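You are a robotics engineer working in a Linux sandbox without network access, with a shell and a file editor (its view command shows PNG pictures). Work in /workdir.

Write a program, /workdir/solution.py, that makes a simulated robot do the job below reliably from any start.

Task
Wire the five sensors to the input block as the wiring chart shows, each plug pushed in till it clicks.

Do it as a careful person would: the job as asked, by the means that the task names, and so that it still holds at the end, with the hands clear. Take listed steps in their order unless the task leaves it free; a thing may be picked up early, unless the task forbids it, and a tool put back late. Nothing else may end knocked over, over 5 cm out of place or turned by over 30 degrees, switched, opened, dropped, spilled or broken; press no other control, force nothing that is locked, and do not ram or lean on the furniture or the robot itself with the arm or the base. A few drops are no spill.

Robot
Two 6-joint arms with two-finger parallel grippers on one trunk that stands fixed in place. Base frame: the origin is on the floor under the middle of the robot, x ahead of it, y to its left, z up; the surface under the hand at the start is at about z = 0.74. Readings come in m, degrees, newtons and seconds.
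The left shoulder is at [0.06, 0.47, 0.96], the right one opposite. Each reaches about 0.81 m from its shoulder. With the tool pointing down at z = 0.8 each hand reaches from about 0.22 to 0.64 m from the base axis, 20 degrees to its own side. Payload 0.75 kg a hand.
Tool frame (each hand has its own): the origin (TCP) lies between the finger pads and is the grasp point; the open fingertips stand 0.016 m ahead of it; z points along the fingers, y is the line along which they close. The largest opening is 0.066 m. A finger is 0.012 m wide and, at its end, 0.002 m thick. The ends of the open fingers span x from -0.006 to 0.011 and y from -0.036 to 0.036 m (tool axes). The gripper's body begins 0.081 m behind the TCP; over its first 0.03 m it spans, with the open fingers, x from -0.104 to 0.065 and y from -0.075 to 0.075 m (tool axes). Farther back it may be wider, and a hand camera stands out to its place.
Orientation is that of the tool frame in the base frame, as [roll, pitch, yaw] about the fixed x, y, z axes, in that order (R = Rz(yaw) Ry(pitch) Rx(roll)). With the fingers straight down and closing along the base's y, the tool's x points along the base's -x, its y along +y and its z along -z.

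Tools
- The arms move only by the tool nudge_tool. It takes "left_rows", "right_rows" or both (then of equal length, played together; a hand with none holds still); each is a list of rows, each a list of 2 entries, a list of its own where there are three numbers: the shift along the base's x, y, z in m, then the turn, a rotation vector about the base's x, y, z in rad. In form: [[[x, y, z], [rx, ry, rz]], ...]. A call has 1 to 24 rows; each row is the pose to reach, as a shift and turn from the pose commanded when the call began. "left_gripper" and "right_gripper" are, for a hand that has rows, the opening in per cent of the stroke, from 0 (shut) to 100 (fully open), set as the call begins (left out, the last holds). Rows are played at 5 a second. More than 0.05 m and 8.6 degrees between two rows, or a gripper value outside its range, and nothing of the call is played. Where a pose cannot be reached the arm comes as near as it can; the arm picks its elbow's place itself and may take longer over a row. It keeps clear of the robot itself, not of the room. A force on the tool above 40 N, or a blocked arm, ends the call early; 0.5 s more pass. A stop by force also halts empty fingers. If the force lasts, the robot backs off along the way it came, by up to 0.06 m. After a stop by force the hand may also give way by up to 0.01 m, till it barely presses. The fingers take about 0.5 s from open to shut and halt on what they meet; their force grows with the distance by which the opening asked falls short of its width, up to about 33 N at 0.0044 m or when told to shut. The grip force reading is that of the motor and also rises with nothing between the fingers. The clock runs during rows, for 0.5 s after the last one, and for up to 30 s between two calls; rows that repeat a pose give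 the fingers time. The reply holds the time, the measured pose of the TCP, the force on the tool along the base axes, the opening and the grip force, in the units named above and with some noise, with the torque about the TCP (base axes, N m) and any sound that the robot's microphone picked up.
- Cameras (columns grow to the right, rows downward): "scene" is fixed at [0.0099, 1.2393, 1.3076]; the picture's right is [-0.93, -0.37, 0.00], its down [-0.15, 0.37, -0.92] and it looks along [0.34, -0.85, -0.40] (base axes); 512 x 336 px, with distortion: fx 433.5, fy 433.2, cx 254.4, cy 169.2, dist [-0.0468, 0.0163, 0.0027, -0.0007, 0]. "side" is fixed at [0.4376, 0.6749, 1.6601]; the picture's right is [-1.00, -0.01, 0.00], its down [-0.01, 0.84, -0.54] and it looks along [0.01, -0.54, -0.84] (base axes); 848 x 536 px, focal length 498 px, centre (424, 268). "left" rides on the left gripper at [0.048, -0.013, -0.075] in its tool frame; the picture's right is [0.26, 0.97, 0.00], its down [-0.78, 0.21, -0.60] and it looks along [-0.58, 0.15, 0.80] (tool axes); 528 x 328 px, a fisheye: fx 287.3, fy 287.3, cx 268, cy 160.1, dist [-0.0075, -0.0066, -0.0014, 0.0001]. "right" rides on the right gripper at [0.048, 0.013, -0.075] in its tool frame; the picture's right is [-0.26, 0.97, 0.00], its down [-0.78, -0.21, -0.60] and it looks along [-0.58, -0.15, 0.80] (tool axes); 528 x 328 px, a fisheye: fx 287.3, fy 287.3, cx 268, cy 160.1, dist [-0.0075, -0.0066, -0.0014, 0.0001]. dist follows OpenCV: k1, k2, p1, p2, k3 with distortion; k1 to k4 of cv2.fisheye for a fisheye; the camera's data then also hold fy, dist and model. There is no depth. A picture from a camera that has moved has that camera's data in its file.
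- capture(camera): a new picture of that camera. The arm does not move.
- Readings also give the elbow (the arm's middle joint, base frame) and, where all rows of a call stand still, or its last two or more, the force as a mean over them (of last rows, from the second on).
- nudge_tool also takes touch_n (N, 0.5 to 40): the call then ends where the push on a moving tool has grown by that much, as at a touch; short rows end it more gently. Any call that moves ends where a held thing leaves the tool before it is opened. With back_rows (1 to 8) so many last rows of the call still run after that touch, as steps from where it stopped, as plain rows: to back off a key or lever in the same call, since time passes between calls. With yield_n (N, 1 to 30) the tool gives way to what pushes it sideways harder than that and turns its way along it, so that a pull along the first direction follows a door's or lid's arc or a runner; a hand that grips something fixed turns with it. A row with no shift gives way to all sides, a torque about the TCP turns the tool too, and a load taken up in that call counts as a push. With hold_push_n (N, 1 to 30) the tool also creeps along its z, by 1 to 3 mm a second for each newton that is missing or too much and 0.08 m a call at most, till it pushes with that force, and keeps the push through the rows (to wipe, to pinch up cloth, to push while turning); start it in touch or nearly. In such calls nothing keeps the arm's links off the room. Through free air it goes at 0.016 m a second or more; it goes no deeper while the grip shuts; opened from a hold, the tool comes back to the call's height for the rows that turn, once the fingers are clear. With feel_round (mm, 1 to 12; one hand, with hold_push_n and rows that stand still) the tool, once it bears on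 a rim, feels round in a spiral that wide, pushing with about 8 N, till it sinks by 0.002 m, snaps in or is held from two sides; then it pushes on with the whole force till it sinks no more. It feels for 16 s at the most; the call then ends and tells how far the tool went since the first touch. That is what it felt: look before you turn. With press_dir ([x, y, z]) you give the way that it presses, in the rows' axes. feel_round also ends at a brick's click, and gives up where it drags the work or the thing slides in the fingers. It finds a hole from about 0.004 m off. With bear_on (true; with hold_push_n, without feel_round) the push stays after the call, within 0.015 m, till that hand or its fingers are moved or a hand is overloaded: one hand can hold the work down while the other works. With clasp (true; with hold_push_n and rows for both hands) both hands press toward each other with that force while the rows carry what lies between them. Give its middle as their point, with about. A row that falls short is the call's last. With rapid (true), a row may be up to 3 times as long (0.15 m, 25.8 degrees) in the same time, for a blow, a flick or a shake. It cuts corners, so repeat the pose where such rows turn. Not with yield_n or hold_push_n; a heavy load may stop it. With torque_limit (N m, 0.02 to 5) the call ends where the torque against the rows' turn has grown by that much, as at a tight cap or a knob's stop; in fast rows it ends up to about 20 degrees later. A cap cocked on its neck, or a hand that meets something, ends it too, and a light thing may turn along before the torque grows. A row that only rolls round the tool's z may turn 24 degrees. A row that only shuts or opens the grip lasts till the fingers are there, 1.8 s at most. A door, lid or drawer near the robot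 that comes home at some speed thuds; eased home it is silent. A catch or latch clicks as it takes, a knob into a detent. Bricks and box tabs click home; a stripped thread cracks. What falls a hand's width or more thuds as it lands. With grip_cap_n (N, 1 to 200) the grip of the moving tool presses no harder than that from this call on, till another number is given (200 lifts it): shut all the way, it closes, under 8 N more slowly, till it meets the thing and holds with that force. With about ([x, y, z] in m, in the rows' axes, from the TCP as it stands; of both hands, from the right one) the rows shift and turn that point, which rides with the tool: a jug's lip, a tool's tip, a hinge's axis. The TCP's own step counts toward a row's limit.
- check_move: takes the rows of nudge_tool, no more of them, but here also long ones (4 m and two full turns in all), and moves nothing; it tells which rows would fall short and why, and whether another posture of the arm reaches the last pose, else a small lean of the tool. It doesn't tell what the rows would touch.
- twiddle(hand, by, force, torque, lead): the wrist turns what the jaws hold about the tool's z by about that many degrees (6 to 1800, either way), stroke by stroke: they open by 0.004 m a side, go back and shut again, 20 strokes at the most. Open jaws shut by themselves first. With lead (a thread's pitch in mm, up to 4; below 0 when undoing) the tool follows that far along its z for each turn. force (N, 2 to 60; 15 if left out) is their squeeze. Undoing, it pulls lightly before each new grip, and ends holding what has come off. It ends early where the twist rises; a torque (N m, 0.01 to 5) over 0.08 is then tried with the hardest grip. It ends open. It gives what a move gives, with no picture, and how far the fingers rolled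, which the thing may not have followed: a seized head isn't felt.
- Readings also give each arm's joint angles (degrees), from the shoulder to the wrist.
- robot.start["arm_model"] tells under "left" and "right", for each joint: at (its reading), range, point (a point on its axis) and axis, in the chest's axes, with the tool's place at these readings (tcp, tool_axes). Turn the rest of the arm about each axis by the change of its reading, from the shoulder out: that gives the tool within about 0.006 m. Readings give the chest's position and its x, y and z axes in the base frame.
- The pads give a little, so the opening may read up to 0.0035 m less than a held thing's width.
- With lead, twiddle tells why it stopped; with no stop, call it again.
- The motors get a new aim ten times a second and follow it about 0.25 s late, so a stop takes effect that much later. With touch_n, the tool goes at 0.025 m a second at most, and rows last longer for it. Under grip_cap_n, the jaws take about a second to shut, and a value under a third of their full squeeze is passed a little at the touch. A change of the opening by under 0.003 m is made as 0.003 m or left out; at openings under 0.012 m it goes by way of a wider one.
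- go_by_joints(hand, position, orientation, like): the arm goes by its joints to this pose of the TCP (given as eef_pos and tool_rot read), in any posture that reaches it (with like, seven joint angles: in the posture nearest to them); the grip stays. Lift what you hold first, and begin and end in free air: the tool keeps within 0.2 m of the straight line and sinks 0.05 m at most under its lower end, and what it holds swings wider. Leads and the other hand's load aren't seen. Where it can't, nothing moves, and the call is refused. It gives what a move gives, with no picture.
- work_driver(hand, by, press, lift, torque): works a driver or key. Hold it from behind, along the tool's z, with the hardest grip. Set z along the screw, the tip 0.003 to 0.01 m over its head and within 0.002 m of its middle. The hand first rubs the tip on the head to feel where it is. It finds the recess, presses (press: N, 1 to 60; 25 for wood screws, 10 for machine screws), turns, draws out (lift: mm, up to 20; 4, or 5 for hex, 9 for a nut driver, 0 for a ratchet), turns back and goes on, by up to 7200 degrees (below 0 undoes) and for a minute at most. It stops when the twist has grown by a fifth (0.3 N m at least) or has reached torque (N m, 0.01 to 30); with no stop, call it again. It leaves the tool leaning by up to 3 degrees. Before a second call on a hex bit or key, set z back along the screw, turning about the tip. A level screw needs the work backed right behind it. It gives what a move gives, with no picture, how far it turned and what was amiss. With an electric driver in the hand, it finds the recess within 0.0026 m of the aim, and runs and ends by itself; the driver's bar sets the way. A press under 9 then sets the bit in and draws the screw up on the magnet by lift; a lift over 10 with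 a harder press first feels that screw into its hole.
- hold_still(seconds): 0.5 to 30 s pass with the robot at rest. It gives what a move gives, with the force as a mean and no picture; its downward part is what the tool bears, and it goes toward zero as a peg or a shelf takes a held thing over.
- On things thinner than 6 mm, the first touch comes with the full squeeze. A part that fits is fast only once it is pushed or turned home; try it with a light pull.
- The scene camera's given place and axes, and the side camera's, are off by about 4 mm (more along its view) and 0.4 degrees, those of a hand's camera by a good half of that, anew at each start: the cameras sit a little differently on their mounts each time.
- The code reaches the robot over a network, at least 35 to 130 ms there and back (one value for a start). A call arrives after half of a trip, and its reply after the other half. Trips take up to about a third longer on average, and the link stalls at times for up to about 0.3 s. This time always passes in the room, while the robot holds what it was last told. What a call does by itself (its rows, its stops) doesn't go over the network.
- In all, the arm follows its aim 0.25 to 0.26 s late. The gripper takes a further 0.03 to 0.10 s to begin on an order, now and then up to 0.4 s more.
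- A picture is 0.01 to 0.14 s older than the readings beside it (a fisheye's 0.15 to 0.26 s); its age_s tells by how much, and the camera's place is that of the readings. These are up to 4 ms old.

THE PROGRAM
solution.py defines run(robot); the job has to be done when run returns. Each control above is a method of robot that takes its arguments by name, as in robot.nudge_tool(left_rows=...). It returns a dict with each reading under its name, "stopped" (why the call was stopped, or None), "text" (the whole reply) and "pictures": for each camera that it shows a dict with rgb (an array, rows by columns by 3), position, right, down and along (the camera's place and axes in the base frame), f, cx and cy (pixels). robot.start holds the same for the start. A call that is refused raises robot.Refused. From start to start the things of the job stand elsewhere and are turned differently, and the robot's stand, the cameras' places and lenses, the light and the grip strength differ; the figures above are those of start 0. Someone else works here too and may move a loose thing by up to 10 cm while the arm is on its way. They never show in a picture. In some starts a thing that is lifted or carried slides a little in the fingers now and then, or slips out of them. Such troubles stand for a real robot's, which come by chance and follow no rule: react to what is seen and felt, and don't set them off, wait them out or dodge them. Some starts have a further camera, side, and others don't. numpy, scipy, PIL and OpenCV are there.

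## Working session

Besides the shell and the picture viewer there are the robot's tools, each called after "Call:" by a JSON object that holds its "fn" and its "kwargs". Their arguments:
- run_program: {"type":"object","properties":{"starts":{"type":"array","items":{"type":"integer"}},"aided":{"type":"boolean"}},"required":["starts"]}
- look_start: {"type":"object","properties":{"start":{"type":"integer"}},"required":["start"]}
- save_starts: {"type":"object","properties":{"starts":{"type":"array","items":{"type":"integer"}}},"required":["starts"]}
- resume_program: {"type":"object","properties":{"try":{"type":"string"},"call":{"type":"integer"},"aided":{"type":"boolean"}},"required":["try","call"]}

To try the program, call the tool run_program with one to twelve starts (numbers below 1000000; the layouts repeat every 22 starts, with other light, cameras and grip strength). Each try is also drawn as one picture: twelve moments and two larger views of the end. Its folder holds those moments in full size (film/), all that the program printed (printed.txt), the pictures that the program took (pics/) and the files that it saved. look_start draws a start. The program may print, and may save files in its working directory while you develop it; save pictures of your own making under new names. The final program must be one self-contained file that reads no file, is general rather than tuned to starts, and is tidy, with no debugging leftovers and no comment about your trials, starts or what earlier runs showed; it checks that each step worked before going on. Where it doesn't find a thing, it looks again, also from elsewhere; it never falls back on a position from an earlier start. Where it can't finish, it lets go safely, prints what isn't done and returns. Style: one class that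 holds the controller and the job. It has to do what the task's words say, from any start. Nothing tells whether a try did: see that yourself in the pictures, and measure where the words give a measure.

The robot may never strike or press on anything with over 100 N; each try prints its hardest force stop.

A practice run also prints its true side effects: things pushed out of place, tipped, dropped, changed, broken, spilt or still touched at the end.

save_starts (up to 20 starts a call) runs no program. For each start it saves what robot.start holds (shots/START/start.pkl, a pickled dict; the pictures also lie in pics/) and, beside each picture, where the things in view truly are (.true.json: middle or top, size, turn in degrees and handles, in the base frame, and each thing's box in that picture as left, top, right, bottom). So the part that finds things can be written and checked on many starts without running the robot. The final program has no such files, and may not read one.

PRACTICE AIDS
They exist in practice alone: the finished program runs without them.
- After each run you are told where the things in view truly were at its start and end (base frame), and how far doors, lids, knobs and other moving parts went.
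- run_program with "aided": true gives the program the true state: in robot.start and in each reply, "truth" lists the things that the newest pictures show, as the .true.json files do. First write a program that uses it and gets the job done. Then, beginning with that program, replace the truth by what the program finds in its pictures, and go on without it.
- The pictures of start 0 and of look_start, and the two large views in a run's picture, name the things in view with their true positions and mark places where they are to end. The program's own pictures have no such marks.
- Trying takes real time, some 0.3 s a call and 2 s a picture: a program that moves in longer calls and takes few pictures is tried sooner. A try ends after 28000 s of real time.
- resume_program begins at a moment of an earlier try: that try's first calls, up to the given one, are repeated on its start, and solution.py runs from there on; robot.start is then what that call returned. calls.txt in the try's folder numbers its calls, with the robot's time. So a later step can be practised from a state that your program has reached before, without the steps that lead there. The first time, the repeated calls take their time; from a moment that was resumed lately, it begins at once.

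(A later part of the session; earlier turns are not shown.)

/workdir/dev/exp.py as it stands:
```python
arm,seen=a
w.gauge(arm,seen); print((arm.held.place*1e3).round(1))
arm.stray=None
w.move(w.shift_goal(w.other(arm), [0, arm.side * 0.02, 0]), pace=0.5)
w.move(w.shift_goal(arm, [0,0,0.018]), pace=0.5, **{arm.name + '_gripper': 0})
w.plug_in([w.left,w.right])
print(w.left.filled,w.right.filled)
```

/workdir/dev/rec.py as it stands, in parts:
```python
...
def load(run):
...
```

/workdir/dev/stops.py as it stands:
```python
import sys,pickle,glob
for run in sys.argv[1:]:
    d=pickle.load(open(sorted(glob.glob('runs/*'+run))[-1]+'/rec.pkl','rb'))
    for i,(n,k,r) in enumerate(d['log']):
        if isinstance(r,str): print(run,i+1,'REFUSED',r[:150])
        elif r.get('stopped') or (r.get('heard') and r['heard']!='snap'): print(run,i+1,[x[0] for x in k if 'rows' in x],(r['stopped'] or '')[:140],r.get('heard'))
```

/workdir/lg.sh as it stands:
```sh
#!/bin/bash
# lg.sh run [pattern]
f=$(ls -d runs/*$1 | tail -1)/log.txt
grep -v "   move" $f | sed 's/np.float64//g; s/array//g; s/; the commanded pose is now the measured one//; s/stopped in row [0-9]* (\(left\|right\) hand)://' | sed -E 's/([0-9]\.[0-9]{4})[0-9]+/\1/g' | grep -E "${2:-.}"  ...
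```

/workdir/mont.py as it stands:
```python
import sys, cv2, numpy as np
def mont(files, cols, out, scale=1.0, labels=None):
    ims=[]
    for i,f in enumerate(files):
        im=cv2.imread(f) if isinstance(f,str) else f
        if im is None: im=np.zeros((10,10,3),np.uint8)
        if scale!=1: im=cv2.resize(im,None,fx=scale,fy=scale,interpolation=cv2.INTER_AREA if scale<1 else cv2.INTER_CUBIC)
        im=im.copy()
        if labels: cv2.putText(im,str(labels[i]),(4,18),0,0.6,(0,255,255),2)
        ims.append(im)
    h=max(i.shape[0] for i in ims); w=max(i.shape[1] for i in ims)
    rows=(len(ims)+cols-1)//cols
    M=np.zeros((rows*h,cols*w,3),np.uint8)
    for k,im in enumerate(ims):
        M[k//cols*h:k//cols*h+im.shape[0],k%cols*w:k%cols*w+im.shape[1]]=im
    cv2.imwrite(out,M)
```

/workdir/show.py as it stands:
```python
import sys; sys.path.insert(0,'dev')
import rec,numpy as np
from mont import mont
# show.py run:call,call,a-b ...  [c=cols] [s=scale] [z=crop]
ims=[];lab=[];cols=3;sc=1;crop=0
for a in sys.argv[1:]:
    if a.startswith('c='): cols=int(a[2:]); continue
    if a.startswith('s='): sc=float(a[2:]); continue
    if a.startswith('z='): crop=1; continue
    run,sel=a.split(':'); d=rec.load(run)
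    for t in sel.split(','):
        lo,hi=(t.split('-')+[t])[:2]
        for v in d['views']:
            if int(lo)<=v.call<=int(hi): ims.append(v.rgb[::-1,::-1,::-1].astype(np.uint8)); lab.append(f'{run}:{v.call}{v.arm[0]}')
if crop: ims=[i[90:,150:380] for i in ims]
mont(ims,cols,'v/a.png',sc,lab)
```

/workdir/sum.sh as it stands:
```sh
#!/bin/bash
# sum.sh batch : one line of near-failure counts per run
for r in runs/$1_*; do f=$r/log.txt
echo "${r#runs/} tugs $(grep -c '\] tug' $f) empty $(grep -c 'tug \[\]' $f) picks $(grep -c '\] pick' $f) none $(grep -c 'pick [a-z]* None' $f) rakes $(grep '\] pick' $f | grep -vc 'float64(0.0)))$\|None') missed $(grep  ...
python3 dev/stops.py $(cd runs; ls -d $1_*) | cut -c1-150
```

```bash
cd /workdir && ./sum.sh 049; ./lg.sh 049_start406 "=====|ring|try|firm|place|LAY|stands|pick" 190
```

```text
049_start351 tugs 6 empty 0 picks 19 none 0 rakes 6 missed 0 noclick 1 lay 3 trouble 1 calib 2 rechecks 2
049_start400 tugs 4 empty 0 picks 10 none 0 rakes 0 missed 0 noclick 0 lay 0 trouble 0 calib 2 rechecks 2
049_start401 tugs 4 empty 0 picks 11 none 0 rakes 1 missed 1 noclick 0 lay 0 trouble 0 calib 2 rechecks 2
049_start402 tugs 4 empty 0 picks 10 none 0 rakes 0 missed 0 noclick 0 lay 0 trouble 0 calib 2 rechecks 2
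049_start403 tugs 4 empty 0 picks 10 none 0 rakes 1 missed 0 noclick 0 lay 0 trouble 0 calib 2 rechecks 2
049_start404 tugs 13 empty 2 picks 13 none 0 rakes 1 missed 1 noclick 0 lay 0 trouble 0 calib 2 rechecks 2
049_start405 tugs 4 empty 0 picks 10 none 0 rakes 1 missed 0 noclick 0 lay 0 trouble 0 calib 2 rechecks 2
049_start406 tugs 6 empty 1 picks 14 none 0 rakes 1 missed 1 noclick 6 lay 3 trouble 0 calib 2 rechecks 2
049_start407 tugs 5 empty 0 picks 11 none 0 rakes 0 missed 0 noclick 0 lay 1 trouble 0 calib 2 rechecks 2
049_start408 tugs 4 empty 0 picks 10 none 0 rakes 1 missed 0 noclick 0 lay 0 trouble 0 calib 2 rechecks 2
049_start505 tugs 7 empty 0 picks 11 none 0 rakes 0 missed 0 noclick 0 lay 1 trouble 0 calib 2 rechecks 2
049_start527 tugs 7 empty 0 picks 14 none 1 rakes 2 missed 0 noclick 0 lay 2 trouble 0 calib 3 rechecks 2
049_start351 356 ['r'] stopped in row 4 (right hand): the force on the tool changed by as much as was asked; the commanded pose now lies on the row's 
049_start351 396 ['r'] stopped in row 5 (right hand): the force on the tool passed its limit at 40 N (the readings are from after the stop); the comma
049_start351 438 ['l', 'r'] stopped in row 4 (right hand): the held thing left the tool; the commanded pose is now the measured one None
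049_start351 571 ['r'] stopped in row 5 (right hand): the force on the tool passed its limit at 40 N (the readings are from after the stop); the comma
049_start403 260 ['r'] stopped in row 5 (right hand): the force on the tool passed its limit at 40 N (the readings are from after the stop); the comma
049_start404 101 ['r'] stopped in row 4 (right hand): the force on the tool passed its limit at 40 N (the readings are from after the stop); the comma
049_start404 416 ['l'] stopped in row 4 (left hand): the force on the tool changed by as much as was asked; the commanded pose now lies on the row's l
049_start404 423 ['l'] stopped in row 4 (left hand): the force on the tool changed by as much as was asked; the commanded pose now lies on the row's l
049_start404 434 ['l'] stopped in row 5 (left hand): the force on the tool passed its limit at 42 N (the readings are from after the stop); the comman
049_start405 211 ['r'] stopped in row 3 (right hand): the force on the tool changed by as much as was asked; the commanded pose now lies on the row's 
049_start408 101 ['r'] stopped in row 5 (right hand): the force on the tool passed its limit at 40 N (the readings are from after the stop); the comma
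049_start527 136 ['r'] stopped in row 5 (right hand): the force on the tool passed its limit at 40 N (the readings are from after the stop); the comma
049_start527 332 ['r'] stopped in row 5 (right hand): the force on the tool passed its limit at 40 N (the readings are from after the stop); the comma
049_start527 503 ['l'] stopped in row 5 (left hand): the force on the tool passed its limit at 40 N (the readings are from after the stop); the comman
[35] ===== AIR 1
[53] pick left (([0.4411, 0.2302, 0.747 ]), 95, (0.86)) ((1.31), (0.14), (([95., 10., -6.]), 0.024, (0.062)))
[78] pick left (([0.4836, 0.3463, 0.747 ]), 60, (0.81)) ((0.23), (0.45), (([60., 24., -6.]), (0.024), (0.0)))
[85]   place [-1.7  3.2 16.8] ends [-0.1 -0.4]
[104] pick right (([ 0.3993, -0.231 ,  0.747 ]), -91, (0.87)) ((0.63), (0.0), (([-91.,  10.,   0.]), (0.0205), (0.0)))
[111]   place [ 6.  -2.2 10.2] ends [ 0.3 -0.8]
[120] firm left [-0.3  0.2] 0.0118 [-0.1 -0.1] 
[121] ring left [-0.1  0.6 -0.1] 24 0
[122] firm right [0.2 0.2] 0.0125 [ 0.5 -0.6] 
[123] ring right [-0.2  0.  -0.2] 10 0
[135] try left [0. 0.] [-0.1 -0.4 28.8] click 0.0154 23
[148] try right [0. 0.] [-0.8 -0.1 29. ] click 0.0147 20
[150] ===== BEAM 2
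[164] pick left (([0.4686, 0.2245, 0.747 ]), 75, (0.82)) ((0.18), (0.57), (([ 75.,  10., -12.]), (0.024), (0.0)))
[171]   place [-0.4  1.5 13.1] ends [1.  0.2]
[181] pick right (([ 0.4801, -0.4066,  0.747 ]), -86, (0.92)) (0.0, (0.0), (([-86.,  10.,   0.]), (0.024), (0.0)))
[188]   place [ 0.2 -0.4 11.3] ends [ 0.1 -0.9]
[198] firm left [-0.2  0.2] 0.0118 [0.5 0.2] 
[199] ring left [-0.4  0.4 -0.5] 10 0
[200] firm right [0.3 0. ] 0.0118 [ 0.3 -0.9] 
[201] ring right [-0.1  0.4 -0.2] 10 0
[212] try left [ 0.  -0.2] [ 0.1 -0.4 28.2] click 0.0164 20
[224] try right [-0.2  0. ] [-0.7 -0.4 27.9] click 0.0148 17
[226] ===== SPEED 3
[236] pick left (([0.3839, 0.2882, 0.747 ]), 77, (0.87)) ((0.3), (0.0), (([77., 10.,  0.]), (0.021), (0.0)))
[243]   place [-7.5  0.2 12.2] ends [0.7 0.4]
[252] pick right (([ 0.3607, -0.3428,  0.747 ]), -93, (0.92)) (0.0, (0.0), (([-93.,  10.,   0.]), (0.024), (0.0)))
[259]   place [ 0.8 -1.6 11.1] ends [ 0.3 -0.8]
[268] firm left [-2.3 -1.2] 0.0118 [-1.8 -1.4] 
[268] LAY DOWN left [0.326 0.348 0.765]
[281] pick left (([0.3273, 0.352 , 0.747 ]), 105, (0.95)) (0.0, (0.0), (([105.,  10.,   0.]), (0.024), (0.0)))
[288]   place [-1.  -1.6 11.1] ends [5.2 1.7]
[298] firm left [1.8 0.8] 0.0117 [5.1 0.8] 
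[299] ring left [-0.  0. -0.] 10 0
[300] firm right [0.  0.8] 0.0118 [ 0.3 -0.1] 
[301] ring right [-0.2  0.  -0.2] 10 0
[309] try left [ 0.  -0.2] [ 0.6 -0.6 28.3] rim 0.0237 14
[310] stands left [ 0.5 -5.3] [0.21 0.16]
[313] firm left [1.8 0.8] 0.0117 [5.1 0.8] 
[321] try left [-0.5  0.2] [-0.5  0.4 27.9] rim 0.0235 14
[322] stands left [ 1.8 -2.8] [0.2  0.16]
[325] firm left [1.5 0.7] 0.0117 [4.9 0.8] 
[333] try left [-0.8 -1.2] [-0.4 -1.5 29.3] rim 0.0237 14
[334] stands left [ 0.  -5.8] [0.19 0.17]
[337] firm left [1.5 0.8] 0.0117 [4.9 0.8] 
[345] try left [1. 1.] [ 1.3  1.7 28.6] rim 0.0238 14
[346] stands left [ 1.3 -3.7] [0.2  0.16]
[349] firm left [1.8 0.7] 0.0117 [5.1 0.8] 
[357] try left [-1.8  0. ] [-1.4 -0.1 27.6] rim 0.0235 14
[358] stands left [ 0.8 -4.3] [0.19 0.16]
[361] firm left [1.5 0.5] 0.0117 [4.9 0.6] 
[361] LAY DOWN left [0.326 0.468 0.765]
[374] pick left (([0.321 , 0.4684, 0.747 ]), 77, (0.94)) (0.0, (0.0), (([77., 10.,  0.]), (0.024), (0.0)))
[381]   place [ 0.1 -1.6 10.8] ends [6.  2.1]
[391] firm left [-0.7  0.3] 0.0117 [4.4 0.1] 
[392] ring left [0. 0. 0.] 10 0
[393] firm right [0.7 1.2] 0.0118 [1.1 0.4] 
[394] ring right [-0.2  0.2 -0.3] 10 0
[405] try left [ 0.5 -0.2] [ 1.3 -0.2 29.8] stuck 0.0064 23
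[406] stands left [5.6 5.4] [0.01 0.01]
[408] LAY DOWN left [0.326 0.348 0.765]
[421] pick left (([0.3385, 0.3542, 0.747 ]), 144, (0.9)) (0.0, (0.0), (([144.,  10.,   0.]), (0.024), (0.0)))
[428]   place [-1.2 -2.6 11.2] ends [ 0.2 -0.5]
[439] firm left [-0.5 -0. ] 0.0125 [-0.3 -0.5] 
[440] ring left [-0. -0. -0.] 10 0
[441] firm right [0.8 1.3] 0.0118 [1.1 0.4] 
[442] ring right [-0.1  0.2 -0.1] 10 0
[452] try left [ 0.5 -0.2] [ 1.4 -0.3 27. ] click 0.0135 17
[464] try right [-0.5  0. ] [-1.4  0.  29.1] click 0.0167 17
[466] ===== GUARD 4
[476] pick left (([0.3165, 0.2104, 0.747 ]), 90, (0.86)) ((0.01), (0.0), (([90., 10.,  0.]), (0.0215), (0.0)))
[483]   place [ 0.2 -1.4 10.8] ends [-0.5 -0.9]
[491] pick right (([ 0.3892, -0.4318,  0.747 ]), -86, (0.92)) (0.0, (0.0), (([-86.,  10.,   0.]), (0.024), (0.0)))
[498]   place [-0.3 -0.2 11.2] ends [ 0.6 -0.6]
[507] firm left [0. 0.] 0.0118 [-0.  -0.4] 
[508] ring left [-0.2  0.6 -0.2] 10 0
[509] firm right [-1.3 -0. ] 0.0118 [-0.7 -0.6] 
[510] ring right [-0.1  0.2 -0.1] 10 0
[521] try left [ 0.8 -0.2] [ 0.7 -1.1 27.7] click 0.0161 20
[535] try right [-0.8  0. ] [-0.2 -0.3 29.5] click 0.0158 23
[537] ===== DISC 6
[547] pick right (([ 0.332 , -0.2484,  0.747 ]), -83, (0.92)) (0.0, (0.0), (([-83.,  10.,   0.]), (0.024), (0.0)))
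[554]   place [-1.2 -0.3 11.1] ends [ 1.  -0.3]
[557] pick left (([0.3645, 0.4178, 0.747 ]), 88, (0.94)) (0.0, (0.0), (([88., 10.,  0.]), (0.024), (0.0)))
[564]   place [ 0.4 -0.6 11.1] ends [0.2 0.1]
[571] firm left [-0. -0.] 0.0118 [ 0.2 -0.2] 
[572] ring left [-0.3  0.6 -0.3] 10 0
[573] firm right [0. 0.] 0.0118 [ 1.  -0.3] 
[574] ring right [-0.2  0.4 -0.3] 10 0
[584] try left [ 0.8 -0.5] [ 0.6 -0.2 28. ] click 0.0156 17
[596] try right [-0.5  0. ] [-0.5 -0.6 28. ] click 0.0156 17
[612] ===== AIR 1
[612] ===== BEAM 2
[612] ===== SPEED 3
[612] ===== GUARD 4
[612] ===== DISC 6
```

```bash
cd /workdir && ./lg.sh 049_start404 "=====|ring|try|LAY|stands|SNAG|LIFT|stretch|recheck|force" 200
```

```text
[35] ===== AIR 1
[72] stretch 0.6727 0.0297 [ 6. -8. -5.] [ 8.  9. -4.] 
[79] ring left [-0.2  0.2 -0.2] 10 0
[81] ring right [-0.2  0.  -0.3] 17 3
[90] try left [0. 0.] [-0.9  0.  28.3] click 0.0153 14
[101] push right 0 18  the force on the tool passed   [-0.4  1.9 14.7] [ 0.2  0.1 -0.3] [10.  9.  4.] [18. -0.  0.] [-21. -19.  -3.]
[102] try right [0. 0.] [-0.2 -0.4 27.3] click 0.0148 17
[104] ===== BEAM 2
[139] stretch 0.674 0.0299 [ 4. -6. -5.] [ 9. 11. -5.] 
[146] ring left [-0.5  0.5 -0.6] 10 0
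[148] ring right [-0.  0. -0.] 10 0
[159] try left [-0.2  0. ] [-0.5  0.3 28.1] click 0.016 20
[169] try right [ 0.  -0.2] [ 0.1 -0.3 27.7] click 0.0154 10
[171] ===== SPEED 3
[206] stretch 0.6754 0.0285 [ 7. -7. -4.] [ 6.  9. -4.] 
[213] ring left [-0. -0. -0.] 10 0
[215] ring right [-0.2 -0.2 -0.2] 10 0
[225] try left [-0.5  0. ] [-0.9 -0.2 27.7] click 0.0152 17
[239] try right [ 0.  -0.2] [-0.2  1.4 28.4] click 0.0144 23
[241] ===== GUARD 4
[276] stretch 0.675 0.028 [  6. -11.  -4.] [ 5.  9. -4.] 
[283] ring left [-0.4  0.5 -0.5] 10 0
[285] ring right [-0.3 -0.2 -0.3] 10 0
[294] try left [-0.5  0. ] [ 0.5 -0.4 28.1] click 0.0159 14
[306] try right [0. 0.] [ 0.4  0.1 27.9] click 0.0149 17
[308] ===== DISC 6
[402] LIFT left
[409] SNAG left [-0.011  0.011 -0.007]
[410] LIFT left
[416] SNAG left [-0.013  0.023 -0.006]
[417] LIFT left
[423] SNAG left [-0.013  0.025 -0.009]
[424] LIFT left
[490] ring left [-0.3 -0.  -0.4] 10 0
[492] ring right [-0.3 -0.2 -0.4] 10 0
[503] try left [-0.2  0. ] [-0.3 -0.2 28.3] click 0.0152 20
[515] try right [0. 0.] [ 0.1  0.3 28.2] click 0.0134 17
[523] recheck left [[1.82, 1.76, 0.0, 1.6, 0.96], [0.0, 1.42, 2.1, 0.0, 0.0], [1.02, 0.0, 0.0, 1.66, 1.75]]
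[530] recheck right [[2.25, 3.25, 0.0, 0.0, 0.79, 1.14], [1.46, 0.0, 2.89, 3.3, 0.0, 0.0], [1.36, 2.25, 2.51, 0.0, 1.04, 1.95]]
[531] ===== AIR 1
[531] ===== BEAM 2
[531] ===== SPEED 3
[531] ===== GUARD 4
[531] ===== DISC 6
```

```bash
cd /workdir && awk '/===== DISC/{f=1} f' runs/049_start404/log.txt | cut -c1-260 | head -150; ls runs/049_start404 runs/049_start404/pics | head -30
```

```text
[308] ===== DISC 6
[309]    move 1 True [('left', [0.434, 0.359, 1.017], [90.0, -22.0, 0.0], [7.6, -1.0, 3.7])]  
[311]    move 1 True [('right', [0.443, -0.236, 1.017], [-90.0, -22.0, 0.0], [6.9, 3.2, 8.0])]  
[313]    move 1 True [('left', [0.534, 0.389, 1.017], [90.0, -22.0, 0.0], [-0.8, 0.5, -2.2])]  
[315]    move 1 True [('right', [0.543, -0.266, 1.017], [-90.0, -22.0, 0.0], [0.4, -1.2, -0.2])]  
[317]    move 1 True [('left', [0.494, 0.219, 1.017], [90.0, -22.0, 0.0], [-0.3, -1.4, -0.8])]  
[319]    move 1 True [('left', [0.454, 0.499, 1.017], [90.0, -22.0, 0.0], [0.7, -0.3, 4.2])]  
[321]    move 1 True [('left', [0.354, 0.279, 1.017], [90.0, -22.0, 0.0], [-0.0, 1.1, 1.5])]  
[323]    move 1 True [('left', [0.424, 0.119, 1.017], [90.0, -22.0, 0.0], [-0.1, 0.6, -5.6])]  
[324] survey left []
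[324] survey right [(0.395, -0.185, -106, np.float64(0.92))]
[325]    move 1 True [('right', [0.41, -0.195, 0.878], [-106.0, -22.0, 0.0], [-4.2, -0.7, 2.5])]  
[326]   close right 0.92 [(array([ 0.3943, -0.1853]), -106, np.float64(0.93))]
[326] pick right (array([ 0.3943, -0.1853,  0.747 ]), -106, np.float64(0.93)) (0.0, np.float64(0.0), (array([-106.,   10.,    0.]), np.float64(0.024), np.float64(0.0)))
[327]    move 1 True [('right', [0.398, -0.171, 0.827], [-106.0, 10.0, 0.0], [0.5, -1.2, 1.2])]  
[328]    move 1 True [('right', [0.397, -0.178, 0.79], [-106.0, 10.0, 0.0], [-0.9, 0.3, -0.3])]  
[329]    move 1 True [('right', [0.396, -0.181, 0.772], [-106.0, 10.0, 0.0], [-0.2, -1.0, 0.1])]  
[330]    move 1 True [('right', [0.395, -0.182, 0.762], [-106.0, 10.0, 0.0], [0.3, 0.4, 0.3])]  
[331]    move 1 True [('right', [0.395, -0.183, 0.757], [-106.0, 10.0, 0.0], [-0.3, 0.3, 0.5])]  
[332]   lowest -0.0 gap 0.0122 [1. 2. 8.]
[333]   place [-0.7  0.9 10.6] ends [ 0.2 -0.8]
[334]    move 1 True [('right', [0.395, -0.18, 0.775], [-106.0, 10.0, -0.0], [-0.5, -0.7, -4.6])]  
[335]    move 1 True [('right', [0.395, -0.21, 0.771], [-106.0, 10.0, -0.0], [-0.5, 0.4, 0.5])]  
[336]    move 1 True [('left', [0.434, 0.359, 1.017], [90.0, -22.0, 0.0], [0.1, -1.0, 3.6])]  
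[338]    move 1 True [('left', [0.534, 0.389, 1.017], [90.0, -22.0, 0.0], [-0.5, 0.9, -3.3])]  
[339] survey left [(0.535, 0.294, 105, np.float64(0.78))]
[339] tug []
[340]    move 1 True [('right', [0.424, -0.24, 0.772], [-106.0, 10.0, -0.0], [1.2, 1.1, 2.4])]  
[341]    move 1 True [('left', [0.434, 0.359, 1.017], [90.0, -22.0, 0.0], [0.8, -0.0, 2.8])]  
[343]    move 1 True [('left', [0.534, 0.389, 1.017], [90.0, -22.0, 0.0], [-1.8, 0.5, -2.2])]  
[345]    move 1 True [('left', [0.494, 0.219, 1.017], [90.0, -22.0, 0.0], [-0.7, -2.0, -1.2])]  
[347]    move 1 True [('left', [0.454, 0.499, 1.017], [90.0, -22.0, 0.0], [-0.0, 0.9, 3.7])]  
[349]    move 1 True [('left', [0.354, 0.279, 1.017], [90.0, -22.0, 0.0], [0.4, 0.8, 2.4])]  
[351]    move 1 True [('left', [0.424, 0.119, 1.017], [90.0, -22.0, 0.0], [1.6, -0.1, -6.2])]  
[352] survey left [(0.522, 0.298, 137, np.float64(0.71))]
[352] tug [(np.float64(-0.004), np.float64(0.548))]
[353]    move 1 True [('right', [0.436, -0.269, 0.774], [-106.0, 10.0, -0.0], [-3.2, 0.2, -2.7])]  
[354]    move 1 True [('left', [0.434, 0.359, 1.017], [90.0, -22.0, 0.0], [-1.6, -0.8, 3.8])]  
[356]    move 1 True [('left', [0.534, 0.389, 1.017], [90.0, -22.0, 0.0], [1.1, 1.3, -3.8])]  
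[358]    move 1 True [('left', [0.494, 0.219, 1.017], [90.0, -22.0, 0.0], [0.7, -1.7, 0.5])]  
[360]    move 1 True [('left', [0.454, 0.499, 1.017], [90.0, -22.0, 0.0], [-2.2, 2.1, 3.0])]  
[362]    move 1 True [('left', [0.354, 0.279, 1.017], [90.0, -22.0, 0.0], [0.5, -0.7, 2.3])]  
[364]    move 1 True [('left', [0.424, 0.119, 1.017], [90.0, -22.0, 0.0], [0.5, 0.0, -6.0])]  
[365] survey left [(0.518, 0.292, -175, np.float64(0.75))]
[365] tug [(np.float64(0.0058), np.float64(0.571))]
[366]    move 1 True [('right', [0.436, -0.3, 0.774], [-106.0, 10.0, -0.0], [-0.4, 1.3, -1.3])]  
[367]    move 1 True [('left', [0.434, 0.359, 1.017], [90.0, -22.0, 0.0], [-2.3, 0.5, 2.4])]  
[369]    move 1 True [('left', [0.534, 0.389, 1.017], [90.0, -22.0, 0.0], [2.3, 0.1, -1.9])]  
[370] survey left [(0.5, 0.286, -171, np.float64(0.78))]
[370] tug [(np.float64(0.0053), np.float64(0.591))]
[371]    move 1 True [('right', [0.436, -0.329, 0.773], [-106.0, 10.0, -1.0], [0.8, 0.0, 0.0])]  
[372]    move 1 True [('left', [0.434, 0.359, 1.017], [90.0, -22.0, 0.0], [-0.1, -0.6, 3.8])]  
[374]    move 1 True [('left', [0.534, 0.389, 1.017], [90.0, -22.0, 0.0], [0.0, 0.8, -2.9])]  
[376]    move 1 True [('left', [0.494, 0.219, 1.017], [90.0, -22.0, 0.0], [-0.2, -3.1, -0.9])]  
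[377] survey left [(0.493, 0.275, 6, np.float64(0.89))]
[377] tug [(np.float64(0.0112), np.float64(0.61))]
[378]    move 1 True [('right', [0.437, -0.33, 0.759], [-106.0, 10.0, -1.0], [-0.0, 0.7, 2.1])]  
[380]    move 1 True [('right', [0.438, -0.324, 0.794], [-106.0, 10.0, -1.0], [3.2, 1.3, -0.6])]  
[381]    move 1 True [('left', [0.434, 0.359, 1.017], [90.0, -22.0, 0.0], [-0.7, 2.3, 2.5])]  
[383]    move 1 True [('right', [0.441, -0.322, 0.82], [-106.0, 10.0, -0.0], [0.2, -0.3, 0.1])]  
[384]    move 1 True [('right', [0.443, -0.236, 1.017], [-90.0, -22.0, 0.0], [4.3, 1.6, -2.7])]  
[386]    move 1 True [('left', [0.534, 0.389, 1.017], [90.0, -22.0, 0.0], [0.4, -0.9, -2.9])]  
[388]    move 1 True [('right', [0.543, -0.266, 1.017], [-90.0, -22.0, 0.0], [-0.6, -0.9, -0.4])]  
[390]    move 1 True [('left', [0.494, 0.219, 1.017], [90.0, -22.0, 0.0], [-0.9, -0.8, -0.4])]  
[391] survey left [(0.493, 0.275, 6, np.float64(0.93))]
[391] survey right [(0.434, -0.332, -94, np.float64(0.93))]
[392]    move 1 True [('left', [0.5, 0.258, 0.878], [6.0, -22.0, 0.0], [-0.9, 2.5, 1.8])]  
[393]   close left 0.93 [(array([0.4929, 0.2757]), 6, np.float64(0.9))]
[393] pick left (array([0.4929, 0.2757, 0.747 ]), 6, np.float64(0.9)) (np.float64(0.0), np.float64(0.0), (array([ 6., 10.,  0.]), np.float64(0.02275), np.float64(0.0)))
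[394]    move 1 True [('left', [0.479, 0.274, 0.827], [6.0, 10.0, 0.0], [-0.7, 1.2, -1.3])]  
[395]    move 1 True [('left', [0.485, 0.274, 0.79], [6.0, 10.0, 0.0], [-1.5, -0.7, 2.1])]  
[396]    move 1 True [('left', [0.488, 0.275, 0.772], [6.0, 10.0, 0.0], [-0.5, 0.5, -0.1])]  
[397]    move 1 True [('left', [0.49, 0.275, 0.762], [6.0, 10.0, 0.0], [-0.8, 0.0, -0.8])]  
[398]    move 1 True [('left', [0.491, 0.275, 0.757], [6.0, 10.0, 0.0], [-0.8, -0.5, 0.7])]  
[399]   lowest 0.0002 gap 0.0118 [-3.  1.  3.]
[400]   place [ 1.1  0.8 10.9] ends [1.8 0.8]
[401]    move 1 True [('left', [0.489, 0.275, 0.776], [6.0, 10.0, -1.0], [-0.3, 1.9, -4.4])]  
[402]    move 1 True [('left', [0.48, 0.276, 0.771], [6.0, 10.0, -0.0], [0.7, -0.3, 1.0])]  
[402] LIFT left
[403]    move 1 True [('left', [0.481, 0.276, 0.826], [6.0, 10.0, -0.0], [-0.4, -0.8, -4.0])]  
[404]    move 1 True [('left', [0.45, 0.305, 0.822], [6.0, 10.0, 0.0], [0.4, -3.8, 6.3])]  
[405]    move 1 True [('right', [0.443, -0.236, 1.017], [-90.0, -22.0, 0.0], [-1.1, 0.9, 0.5])]  
[407]    move 1 True [('right', [0.543, -0.266, 1.017], [-90.0, -22.0, 0.0], [0.0, -2.3, 1.1])]  
[408] survey right [(0.433, -0.307, -89, np.float64(0.92))]
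[408] tug [(np.float64(0.0251), np.float64(0.614))]
[409]    move 1 True [('left', [0.425, 0.332, 0.829], [6.0, 10.0, -0.0], [11.0, -11.2, 7.2])]  
[409] SNAG left [-0.011  0.011 -0.007]
[410]    move 1 True [('left', [0.45, 0.302, 0.829], [6.0, 10.0, -0.0], [-11.1, 10.9, -5.9])]  
[410] LIFT left
[411]    move 1 True [('left', [0.439, 0.313, 0.826], [6.0, 8.0, 1.0], [0.2, -0.4, -0.9])]  
[412]    move 1 True [('right', [0.443, -0.236, 1.017], [-90.0, -22.0, 0.0], [-1.3, 2.0, -0.6])]  
[414]    move 1 True [('right', [0.543, -0.266, 1.017], [-90.0, -22.0, 0.0], [1.0, -1.6, -1.6])]  
[415] survey right [(0.43, -0.285, -92, np.float64(0.93))]
[415] tug [(np.float64(0.0221), np.float64(0.602))]
[416]    move 1 False [('left', [0.425, 0.342, 0.826], [6.0, 8.0, 2.0], [12.7, -23.4, 5.8])] stopped in row 4 (left hand): the force on the tool changed by as much as was asked; the commanded pose now lies on the row's line, as far along as the tool got 
[416] SNAG left [-0.013  0.023 -0.006]
[417]    move 1 True [('left', [0.44, 0.312, 0.826], [6.0, 8.0, 2.0], [-2.2, 3.2, -4.2])]  
[417] LIFT left
[418]    move 1 True [('left', [0.438, 0.315, 0.826], [6.0, 7.0, 2.0], [0.3, -0.6, -0.3])]  
[419]    move 1 True [('right', [0.443, -0.236, 1.017], [-90.0, -22.0, 0.0], [-1.5, 0.8, 2.9])]  
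[421]    move 1 True [('right', [0.543, -0.266, 1.017], [-90.0, -22.0, 0.0], [0.2, -2.7, -0.1])]  
[422] survey right [(0.427, -0.281, -93, np.float64(0.92))]
[422] tug [(np.float64(0.004), np.float64(0.6))]
[423]    move 1 False [('left', [0.426, 0.344, 0.827], [6.0, 7.0, 2.0], [12.8, -25.1, 9.5])] stopped in row 4 (left hand): the force on the tool changed by as much as was asked; the commanded pose now lies on the row's line, as far along as the tool got 
[423] SNAG left [-0.013  0.025 -0.009]
[424]    move 1 True [('left', [0.439, 0.314, 0.827], [6.0, 7.0, 2.0], [-1.7, 3.0, -3.9])]  
[424] LIFT left
[425]    move 1 True [('left', [0.437, 0.317, 0.826], [6.0, 7.0, 3.0], [0.9, -1.0, -0.4])]  
[426]    move 1 True [('right', [0.443, -0.236, 1.017], [-90.0, -22.0, 0.0], [-0.9, -0.4, 1.9])]  
[428]    move 1 True [('right', [0.543, -0.266, 1.017], [-90.0, -22.0, 0.0], [-0.2, -1.3, -0.3])]  
[429] survey right [(0.424, -0.278, -95, np.float64(0.92))]
[429] tug []
[430]    move 1 True [('left', [0.439, 0.316, 0.76], [6.0, 7.0, 3.0], [2.1, 1.4, 2.1])]  
[432]    move 1 True [('left', [0.437, 0.316, 0.797], [5.0, 7.0, 3.0], [-2.5, 0.2, -3.7])]  
[433]    move 1 True [('left', [0.434, 0.316, 0.82], [5.0, 7.0, 3.0], [0.6, -1.1, -0.9])]  
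[434]    move 1 False [('left', [0.434, 0.359, 1.017], [90.0, -22.0, 0.0], [16.7, -54.0, -157.5])] stopped in row 5 (left hand): the force on the tool passed its limit at 42 N (the readings are from after the stop); the commanded pose is now the measured one 
[435]    move 1 True [('right', [0.443, -0.236, 1.017], [-90.0, -22.0, 0.0], [-1.7, 0.7, 1.7])]  
[437]    move 1 True [('left', [0.534, 0.389, 1.017], [90.0, -22.0, 0.0], [-0.2, 5.0, -5.3])]  
[439]    move 1 True [('right', [0.543, -0.266, 1.017], [-90.0, -22.0, 0.0], [1.5, -2.3, -1.7])]  
[440] survey left [(0.429, 0.328, 5, np.float64(0.82))]
[440] survey right [(0.42, -0.267, -96, np.float64(0.92))]
[441]    move 1 True [('left', [0.436, 0.31, 0.878], [5.0, -22.0, 0.0], [-2.0, -0.9, 0.8])]  
[442]   close left 0.82 [(array([0.4328, 0.3298]), 10, np.float64(0.86))]
[442] pick left (array([0.4328, 0.3298, 0.747 ]), 10, np.float64(0.86)) (np.float64(0.4), np.float64(0.0), (array([10., 10.,  0.]), 0.024, np.float64(0.038)))
[443]    move 1 True [('left', [0.456, 0.334, 0.827], [10.0, 10.0, 0.0], [-1.0, 0.9, -0.9])]  
[444]    move 1 True [('left', [0.462, 0.335, 0.79], [10.0, 10.0, 0.0], [-0.9, -0.4, 1.8])]  
[445]    move 1 True [('left', [0.466, 0.335, 0.772], [10.0, 10.0, 0.0], [-0.1, 0.3, -0.2])]  
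[446]    move 1 True [('left', [0.467, 0.336, 0.762], [10.0, 10.0, 0.0], [0.7, 0.5, 0.5])]  
[447]    move 1 True [('left', [0.468, 0.336, 0.759], [10.0, 10.0, 0.0], [0.3, 0.6, 0.2])]  
[449]    move 1 True [('left', [0.449, 0.333, 0.759], [10.0, 10.0, 0.0], [3.3, 5.8, 1.3])]  
[450]    move 1 True [('left', [0.434, 0.33, 0.759], [10.0, 10.0, 0.0], [-0.2, 0.3, 0.6])]  
[451]    move 1 True [('left', [0.431, 0.329, 0.757], [10.0, 10.0, 0.0], [1.9, 0.6, 0.8])]  
[452]   lowest 0.0003 gap 0.0 [-0.  4.  9.]
[452] MISSED left 0.0
[452] The left hand missed a plug.
[454]    move 1 True [('left', [0.424, 0.336, 0.792], [10.0, 9.0, 1.0], [-3.4, -11.8, -3.7])]  
[455]    move 1 True [('left', [0.421, 0.324, 0.82], [9.0, 9.0, 0.0], [0.4, -2.0, -1.3])]  
[456]    move 1 True [('left', [0.434, 0.359, 1.017], [90.0, -22.0, 0.0], [1.3, -1.4, -0.3])]  
[458]    move 1 True [('right', [0.443, -0.236, 1.017], [-90.0, -22.0, 0.0], [-2.8, 0.9, 2.2])]  
[460]    move 1 True [('left', [0.534, 0.389, 1.017], [90.0, -22.0, 0.0], [1.0, -0.1, -3.6])]  
[462]    move 1 True [('right', [0.543, -0.266, 1.017], [-90.0, -22.0, 0.0], [0.6, -1.6, -0.6])]  
[463] survey left [(0.388, 0.351, 35, np.float64(0.93))]
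[463] survey right [(0.422, -0.271, -98, np.float64(0.93))]
[464]    move 1 True [('left', [0.403, 0.34, 0.878], [35.0, -22.0, 0.0], [-2.8, 0.4, 4.0])]  
[465]   close left 0.93 [(array([0.3891, 0.3512]), 34, np.float64(0.91))]
[465] pick left (array([0.3891, 0.3512, 0.747 ]), 34, np.float64(0.91)) (np.float64(0.0), np.float64(0.0), (array([34., 10.,  0.]), np.float64(0.024), np.float64(0.0)))
[466]    move 1 True [('left', [0.377, 0.343, 0.827], [34.0, 10.0, 0.0], [-0.0, 0.7, 2.5])]  
[467]    move 1 True [('left', [0.382, 0.347, 0.79], [34.0, 10.0, 0.0], [-3.9, 1.2, -1.7])]  
[468]    move 1 True [('left', [0.385, 0.348, 0.772], [34.0, 10.0, 0.0], [2.8, -1.7, 1.8])]  
[469]    move 1 True [('left', [0.387, 0.349, 0.762], [34.0, 10.0, 0.0], [0.2, 1.2, -0.3])]  
runs/049_start404:
calls.txt
film
film.png
log.txt
pics
printed.txt
rec.pkl
solution.py

runs/049_start404/pics:
000_left.json
000_left.png
000_right.json
000_right.png
000_scene.json
000_scene.png
000_side.json
000_side.png
002_left.json
002_left.png
003_right.json
003_right.png
005_left.json
005_left.png
006_right.json
006_right.png
009_left.json
009_left.png
010_right.json
```

View /workdir/runs/049_start404/film.png

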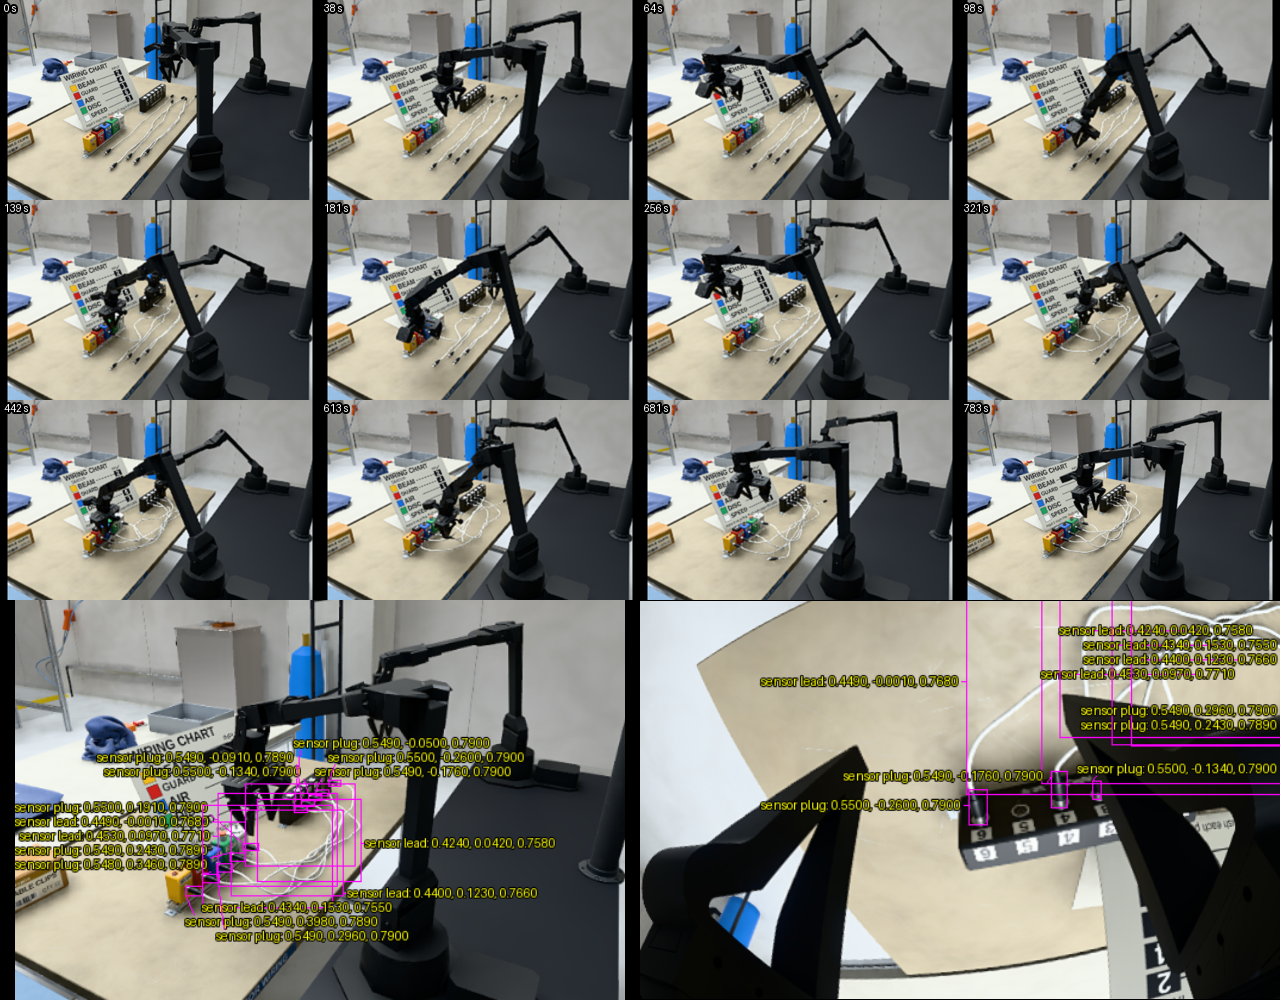

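```bash
cd /workdir && cat dev/rec.py; cat dev/resume.py; python3 - <<'EOF'
import pickle
d=pickle.load(open('/workdir/runs/049_start404/rec.pkl','rb'))
print(type(d), d.keys() if isinstance(d,dict) else len(d))
EOF
```

```text
"""Record / replay wrappers for development."""
import pickle, numpy as np, cv2, glob, traceback, time
def slim(r):
    r=dict(r); r['pictures']={c:dict(p,rgb=cv2.imencode('.png',p['rgb'])[1]) for c,p in (r.get('pictures') or {}).items()}; return r
class Rec:
    def __init__(s,robot): s.robot=robot; s.start=robot.start; s.Refused=robot.Refused; s.log=[]
    def __getattr__(s,name):
        def call(**kw):
            try: r=getattr(s.robot,name)(**kw)
            except s.Refused as e:
                s.log.append((name,kw,str(e))); print('REFUSED',name,e); raise
            s.log.append((name,kw,slim(r))); return r
        return call
    def save(s,extra=None): pickle.dump(dict(start=slim(s.start),log=s.log,extra=extra),open('rec.pkl','wb'))
class End(BaseException): pass
class Replay:
    class Refused(Exception): pass
    def __init__(s,run,stop=None):
        s.run=run; d=pickle.load(open(run+'/rec.pkl','rb')); s.start=d['start']; s.log=d['log']; s.extra=d['extra']; s.i=0; s.stop=stop or len(s.log)
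    def __getattr__(s,name):
        def call(**kw):
            while s.i<s.stop and s.log[s.i][0]!=name:
                if name!='capture': return s.last
                s.i+=1
            if s.i>=s.stop: raise End()
            n,k,r=s.log[s.i]; s.i+=1
            if isinstance(r,str): raise s.Refused(r)
            r=dict(r); r['pictures']={c:dict(p,rgb=cv2.imdecode(p['rgb'],1)) for c,p in r['pictures'].items()}
            if name!='capture': s.last=r
            return r
        return call

def load(run):
    "recorded run -> dict with views (Records with rgb, free)"
    from types import SimpleNamespace as R
    if not run.startswith('runs'): run=sorted(glob.glob('runs/'+(run if '_' in run else '*_start'+run)))[-1]
    d=pickle.load(open(run+'/rec.pkl','rb')); d['run']=run; d['arms']={a['name']:R(**a) for a in d['extra']['arms']}; d['views']=[]
    for i,n,v in d['extra']['views']:
        r=d['log'][i-1][2]
        d['views'].append(R(call=i,arm=n,truth=r.get('truth'),rgb=cv2.imdecode(r['pictures'][n]['rgb'],1).astype(np.float32),free=d['arms'][n].free,**v))
    return d
import sys; sys.path.insert(0,'/workdir/dev')
import main, rec, traceback, numpy as np, pickle, cv2, importlib, json
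def run(robot):
    cfg=json.load(open('/workdir/dev/resume.json'))
    old=importlib.import_module(cfg['old']); old.print=lambda *a:None
    d=pickle.load(open('/workdir/runs/'+cfg['run']+'/rec.pkl','rb')); N=int([c for c in cfg['calls']][int(open('/workdir/dev/count').read())]); n0=int(open('/workdir/dev/count').read()); open('/workdir/dev/count','w').write(str(n0+1))
    class Done(BaseException): pass
    class H:
        start=d['start']; Refused=robot.Refused; i=0
        def __getattr__(s,name):
            def call(**kw):
                s.i+=1
                if s.i>N: return getattr(robot,name)(**kw)
                n,k,r=d['log'][s.i-1]; assert n==name,(s.i,n,name)
                r=dict(r); r['pictures']={c:dict(p,rgb=cv2.imdecode(p['rgb'],1)) for c,p in r['pictures'].items()}
                return r
            return call
    h=H(); w=old.Wiring(h); meth=cfg['method']; orig=getattr(w,meth)
    main.print=lambda *a:print(f'[{h.i}]',*a) if not str(a[0]).startswith(tuple(cfg.get('mute',['@']))) else None
    def hook(*a,**k):
        if h.i<N: return orig(*a,**k)
        assert h.i==N,h.i
        delattr(w,meth); w.__class__=main.Wiring; w.read(w.reply)
        exec(open('/workdir/dev/exp.py').read(),dict(vars(main),w=w,a=a,robot=robot,print=main.print))
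        raise Done()
    setattr(w,meth,hook)
    try: w.work()
    except Done: pass
<class 'dict'> dict_keys(['start', 'log', 'extra'])
```

```bash
cd /workdir && python3 - <<'EOF'
import pickle,glob,collections
c=collections.Counter()
for f in sorted(glob.glob('/workdir/runs/04[4-9]_start*/rec.pkl')):
    d=pickle.load(open(f,'rb'))
    for i,(n,k,r) in enumerate(d['log']):
        if isinstance(r,dict) and r.get('heard'):
            c[str(r['heard'])[:100]]+=1
            if '404' in f: print(i+1,r['heard'])
print(c)
EOF
python3 show.py 049_start404:434-440,523 c=3 s=1 z=1 2>&1 | tail -3
```

```text
88 snap
100 snap
157 snap
167 snap
223 snap
237 snap
292 snap
304 snap
501 snap
513 snap
Counter({'snap': 468})
```

```bash
cd /workdir && cat > solution.py <<'EOF'
import json
def run(robot):
    for cam in ('scene','left'):
        r=robot.capture(camera=cam)
        t=r.get('truth')
        print(cam, json.dumps(t)[:2500])
EOF
cat runs/049_start404/calls.txt | sed -n 430,436p | cut -c1-200
```

```text
430 634.2 s nudge_tool
431 635.4 s nudge_tool
432 636.9 s nudge_tool
433 638.2 s nudge_tool
434 640.0 s nudge_tool
435 641.8 s nudge_tool
436 641.9 s capture
```

Call:
{"fn": "resume_program", "kwargs": {"try": "049_start404", "call": 408, "aided": true}}

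```text
start 404: the program ran to its end; ended at 601 s after 2 calls; force stops 1, the hardest at 40 N; side effects: sw lead1 a is still touched; sw lead0 is still touched; sw lead4 is still touched; picture: runs/050_start404/film.png
truly, at the start (base frame, m): sensor lead middle [0.379, -0.041, 0.744]; sensor plug middle [0.367, 0.292, 0.746], turned 1.0 degrees; sensor plug middle [0.391, -0.374, 0.746], turned 176.0 degrees; sensor lead middle [0.383, 0.029, 0.745]; sensor plug middle [0.373, 0.363, 0.746], turned 1.0 degrees; sensor plug middle [0.433, -0.3, 0.746], turned -161.0 degrees; sensor lead middle [0.445, 0.021, 0.743]; sensor plug middle [0.417, 0.354, 0.746], turned 4.0 degrees; sensor plug middle [0.457, -0.31, 0.746], turned 172.0 degrees; sensor lead middle [0.457, 0.103, 0.744]; sensor plug middle [0.436, 0.436, 0.746], turned -177.0 degrees; sensor plug middle [0.493, -0.226, 0.746], turned 12.0 degrees; sensor lead middle [0.522, 0.036, 0.743]; sensor plug middle [0.518, 0.371, 0.747], turned -178.0 degrees; sensor plug middle [0.529, -0.299, 0.747], turned -179.0 degrees
truly, at the end (base frame, m): sensor lead middle [0.453, 0.104, 0.794]; sensor plug middle [0.549, 0.346, 0.791], turned -91.0 degrees; sensor plug middle [0.549, -0.175, 0.79], turned -95.0 degrees; sensor lead middle [0.428, 0.03, 0.781]; sensor plug middle [0.461, 0.311, 0.817], turned 97.0 degrees; sensor plug middle [0.434, -0.301, 0.746], turned 1.0 degrees; sensor lead middle [0.423, 0.04, 0.76]; sensor plug middle [0.55, 0.191, 0.79], turned -91.0 degrees; sensor plug middle [0.55, -0.134, 0.79], turned -89.0 degrees; sensor lead middle [0.435, 0.147, 0.756]; sensor plug middle [0.549, 0.398, 0.789], turned 86.0 degrees; sensor plug middle [0.55, -0.092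, 0.789], turned 93.0 degrees; sensor lead middle [0.466, 0.135, 0.779]; sensor plug middle [0.549, 0.295, 0.791], turned 99.0 degrees; sensor plug middle [0.549, -0.05, 0.79], turned 87.0 degrees; wiring chart middle [0.783, 0.062, 0.873], turned -100.0 degrees
oot_top_z": [0.74, 1.005]}]
left [{"name": "sensor lead", "centre": [0.453, 0.104, 0.794], "corners": [[0.438, 0.316, 0.821], [0.499, -0.16, 0.786], [0.527, -0.174, 0.789], [0.527, 0.345, 0.791]], "top_z": 0.822}, {"name": "sensor plug", "centre": [0.549, 0.346, 0.791], "size": [0.014, 0.014, 0.05], "yaw": -91.0, "tilt": 88, "foot_top_z": [0.781, 0.801]}, {"name": "sensor plug", "centre": [0.549, -0.175, 0.79], "size": [0.014, 0.014, 0.05], "yaw": -95.0, "tilt": 91, "foot_top_z": [0.78, 0.799]}, {"name": "sensor lead", "centre": [0.428, 0.03, 0.781], "corners": [[0.404, 0.301, 0.818], [0.434, -0.278, 0.746], [0.434, -0.278, 0.746], [0.439, 0.309, 0.817]], "top_z": 0.819}, {"name": "sensor plug", "centre": [0.461, 0.311, 0.817], "size": [0.014, 0.014, 0.05], "yaw": 97.0, "tilt": 90, "foot_top_z": [0.808, 0.827]}, {"name": "sensor plug", "centre": [0.434, -0.301, 0.746], "size": [0.014, 0.014, 0.05], "yaw": 1.0, "tilt": 90, "foot_top_z": [0.737, 0.756]}, {"name": "sensor lead", "centre": [0.423, 0.04, 0.76], "corners": [[0.391, 0.198, 0.759], [0.392, -0.116, 0.744], [0.527, -0.134, 0.79], [0.527, 0.191, 0.79]], "top_z": 0.793}, {"name": "sensor plug", "centre": [0.55, 0.191, 0.79], "size": [0.014, 0.014, 0.05], "yaw": -91.0, "tilt": 90, "foot_top_z": [0.781, 0.799]}, {"name": "sensor plug", "centre": [0.55, -0.134, 0.79], "size": [0.014, 0.014, 0.05], "yaw": -89.0, "tilt": 90, "foot_top_z": [0.781, 0.799]}, {"name": "sensor lead", "centre": [0.435, 0.147, 0.756], "corners": [[0.48, 0.382, 0.775], [0.442, -0.06, 0.762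], [0.527, -0.091, 0.789], [0.527, 0.398, 0.788]], "top_z": 0.789}, {"name": "sensor plug", "centre": [0.549, 0.398, 0.789], "size": [0.014, 0.014, 0.05], "yaw": 86.0, "tilt": 92, "foot_top_z": [0.779, 0.799]}, {"name": "sensor plug", "centre": [0.55, -0.092, 0.789], "size": [0.014, 0.014, 0.05], "yaw": 93.0, "tilt": 92, "foot_top_z": [0.779, 0.799]}, {"name": "sensor lead", "centre": [0.466, 0.135, 0.779], "corners": [[0.432, 0.3, 0.819], [0.434, -0.046, 0.796], [0.527, -0.051, 0.791], [0.526, 0.296, 0.793]], "top_z": 0.827}, {"name": "sensor plug", "centre": [0.549, 0.295, 0.791], "size": [0.014, 0.014, 0.05], "yaw": 99.0, "tilt": 86, "foot_top_z": [0.781, 0.802]}, {"name": "sensor plug", "centre": [0.549, -0.05, 0.79], "size": [0.014, 0.014, 0.05], "yaw": 87.0, "tilt": 89, "foot_top_z": [0.781, 0.8]}, {"name": "wiring chart", "centre": [0.783, 0.062, 0.873], "size": [0.42, 0.193, 0.265], "yaw": -100.0, "tilt": 0, "foot_top_z": [0.74, 1.005]}]
```

```bash
cd /workdir && cat > solution.py <<'EOF'
import json
def run(robot):
    r=robot.capture(camera='left')
    for t in r['truth']:
        if t['name']=='sensor plug' and t['centre'][1]>0.1: print(t['centre'],t['tilt'],t['yaw'],t['foot_top_z'])
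        if t['name']=='sensor lead': print('   ',t['corners'])
EOF
tail -3 runs/049_start404/calls.txt
```

```text
531 780.4 s nudge_tool
532 781.5 s nudge_tool
533 782.7 s nudge_tool
```

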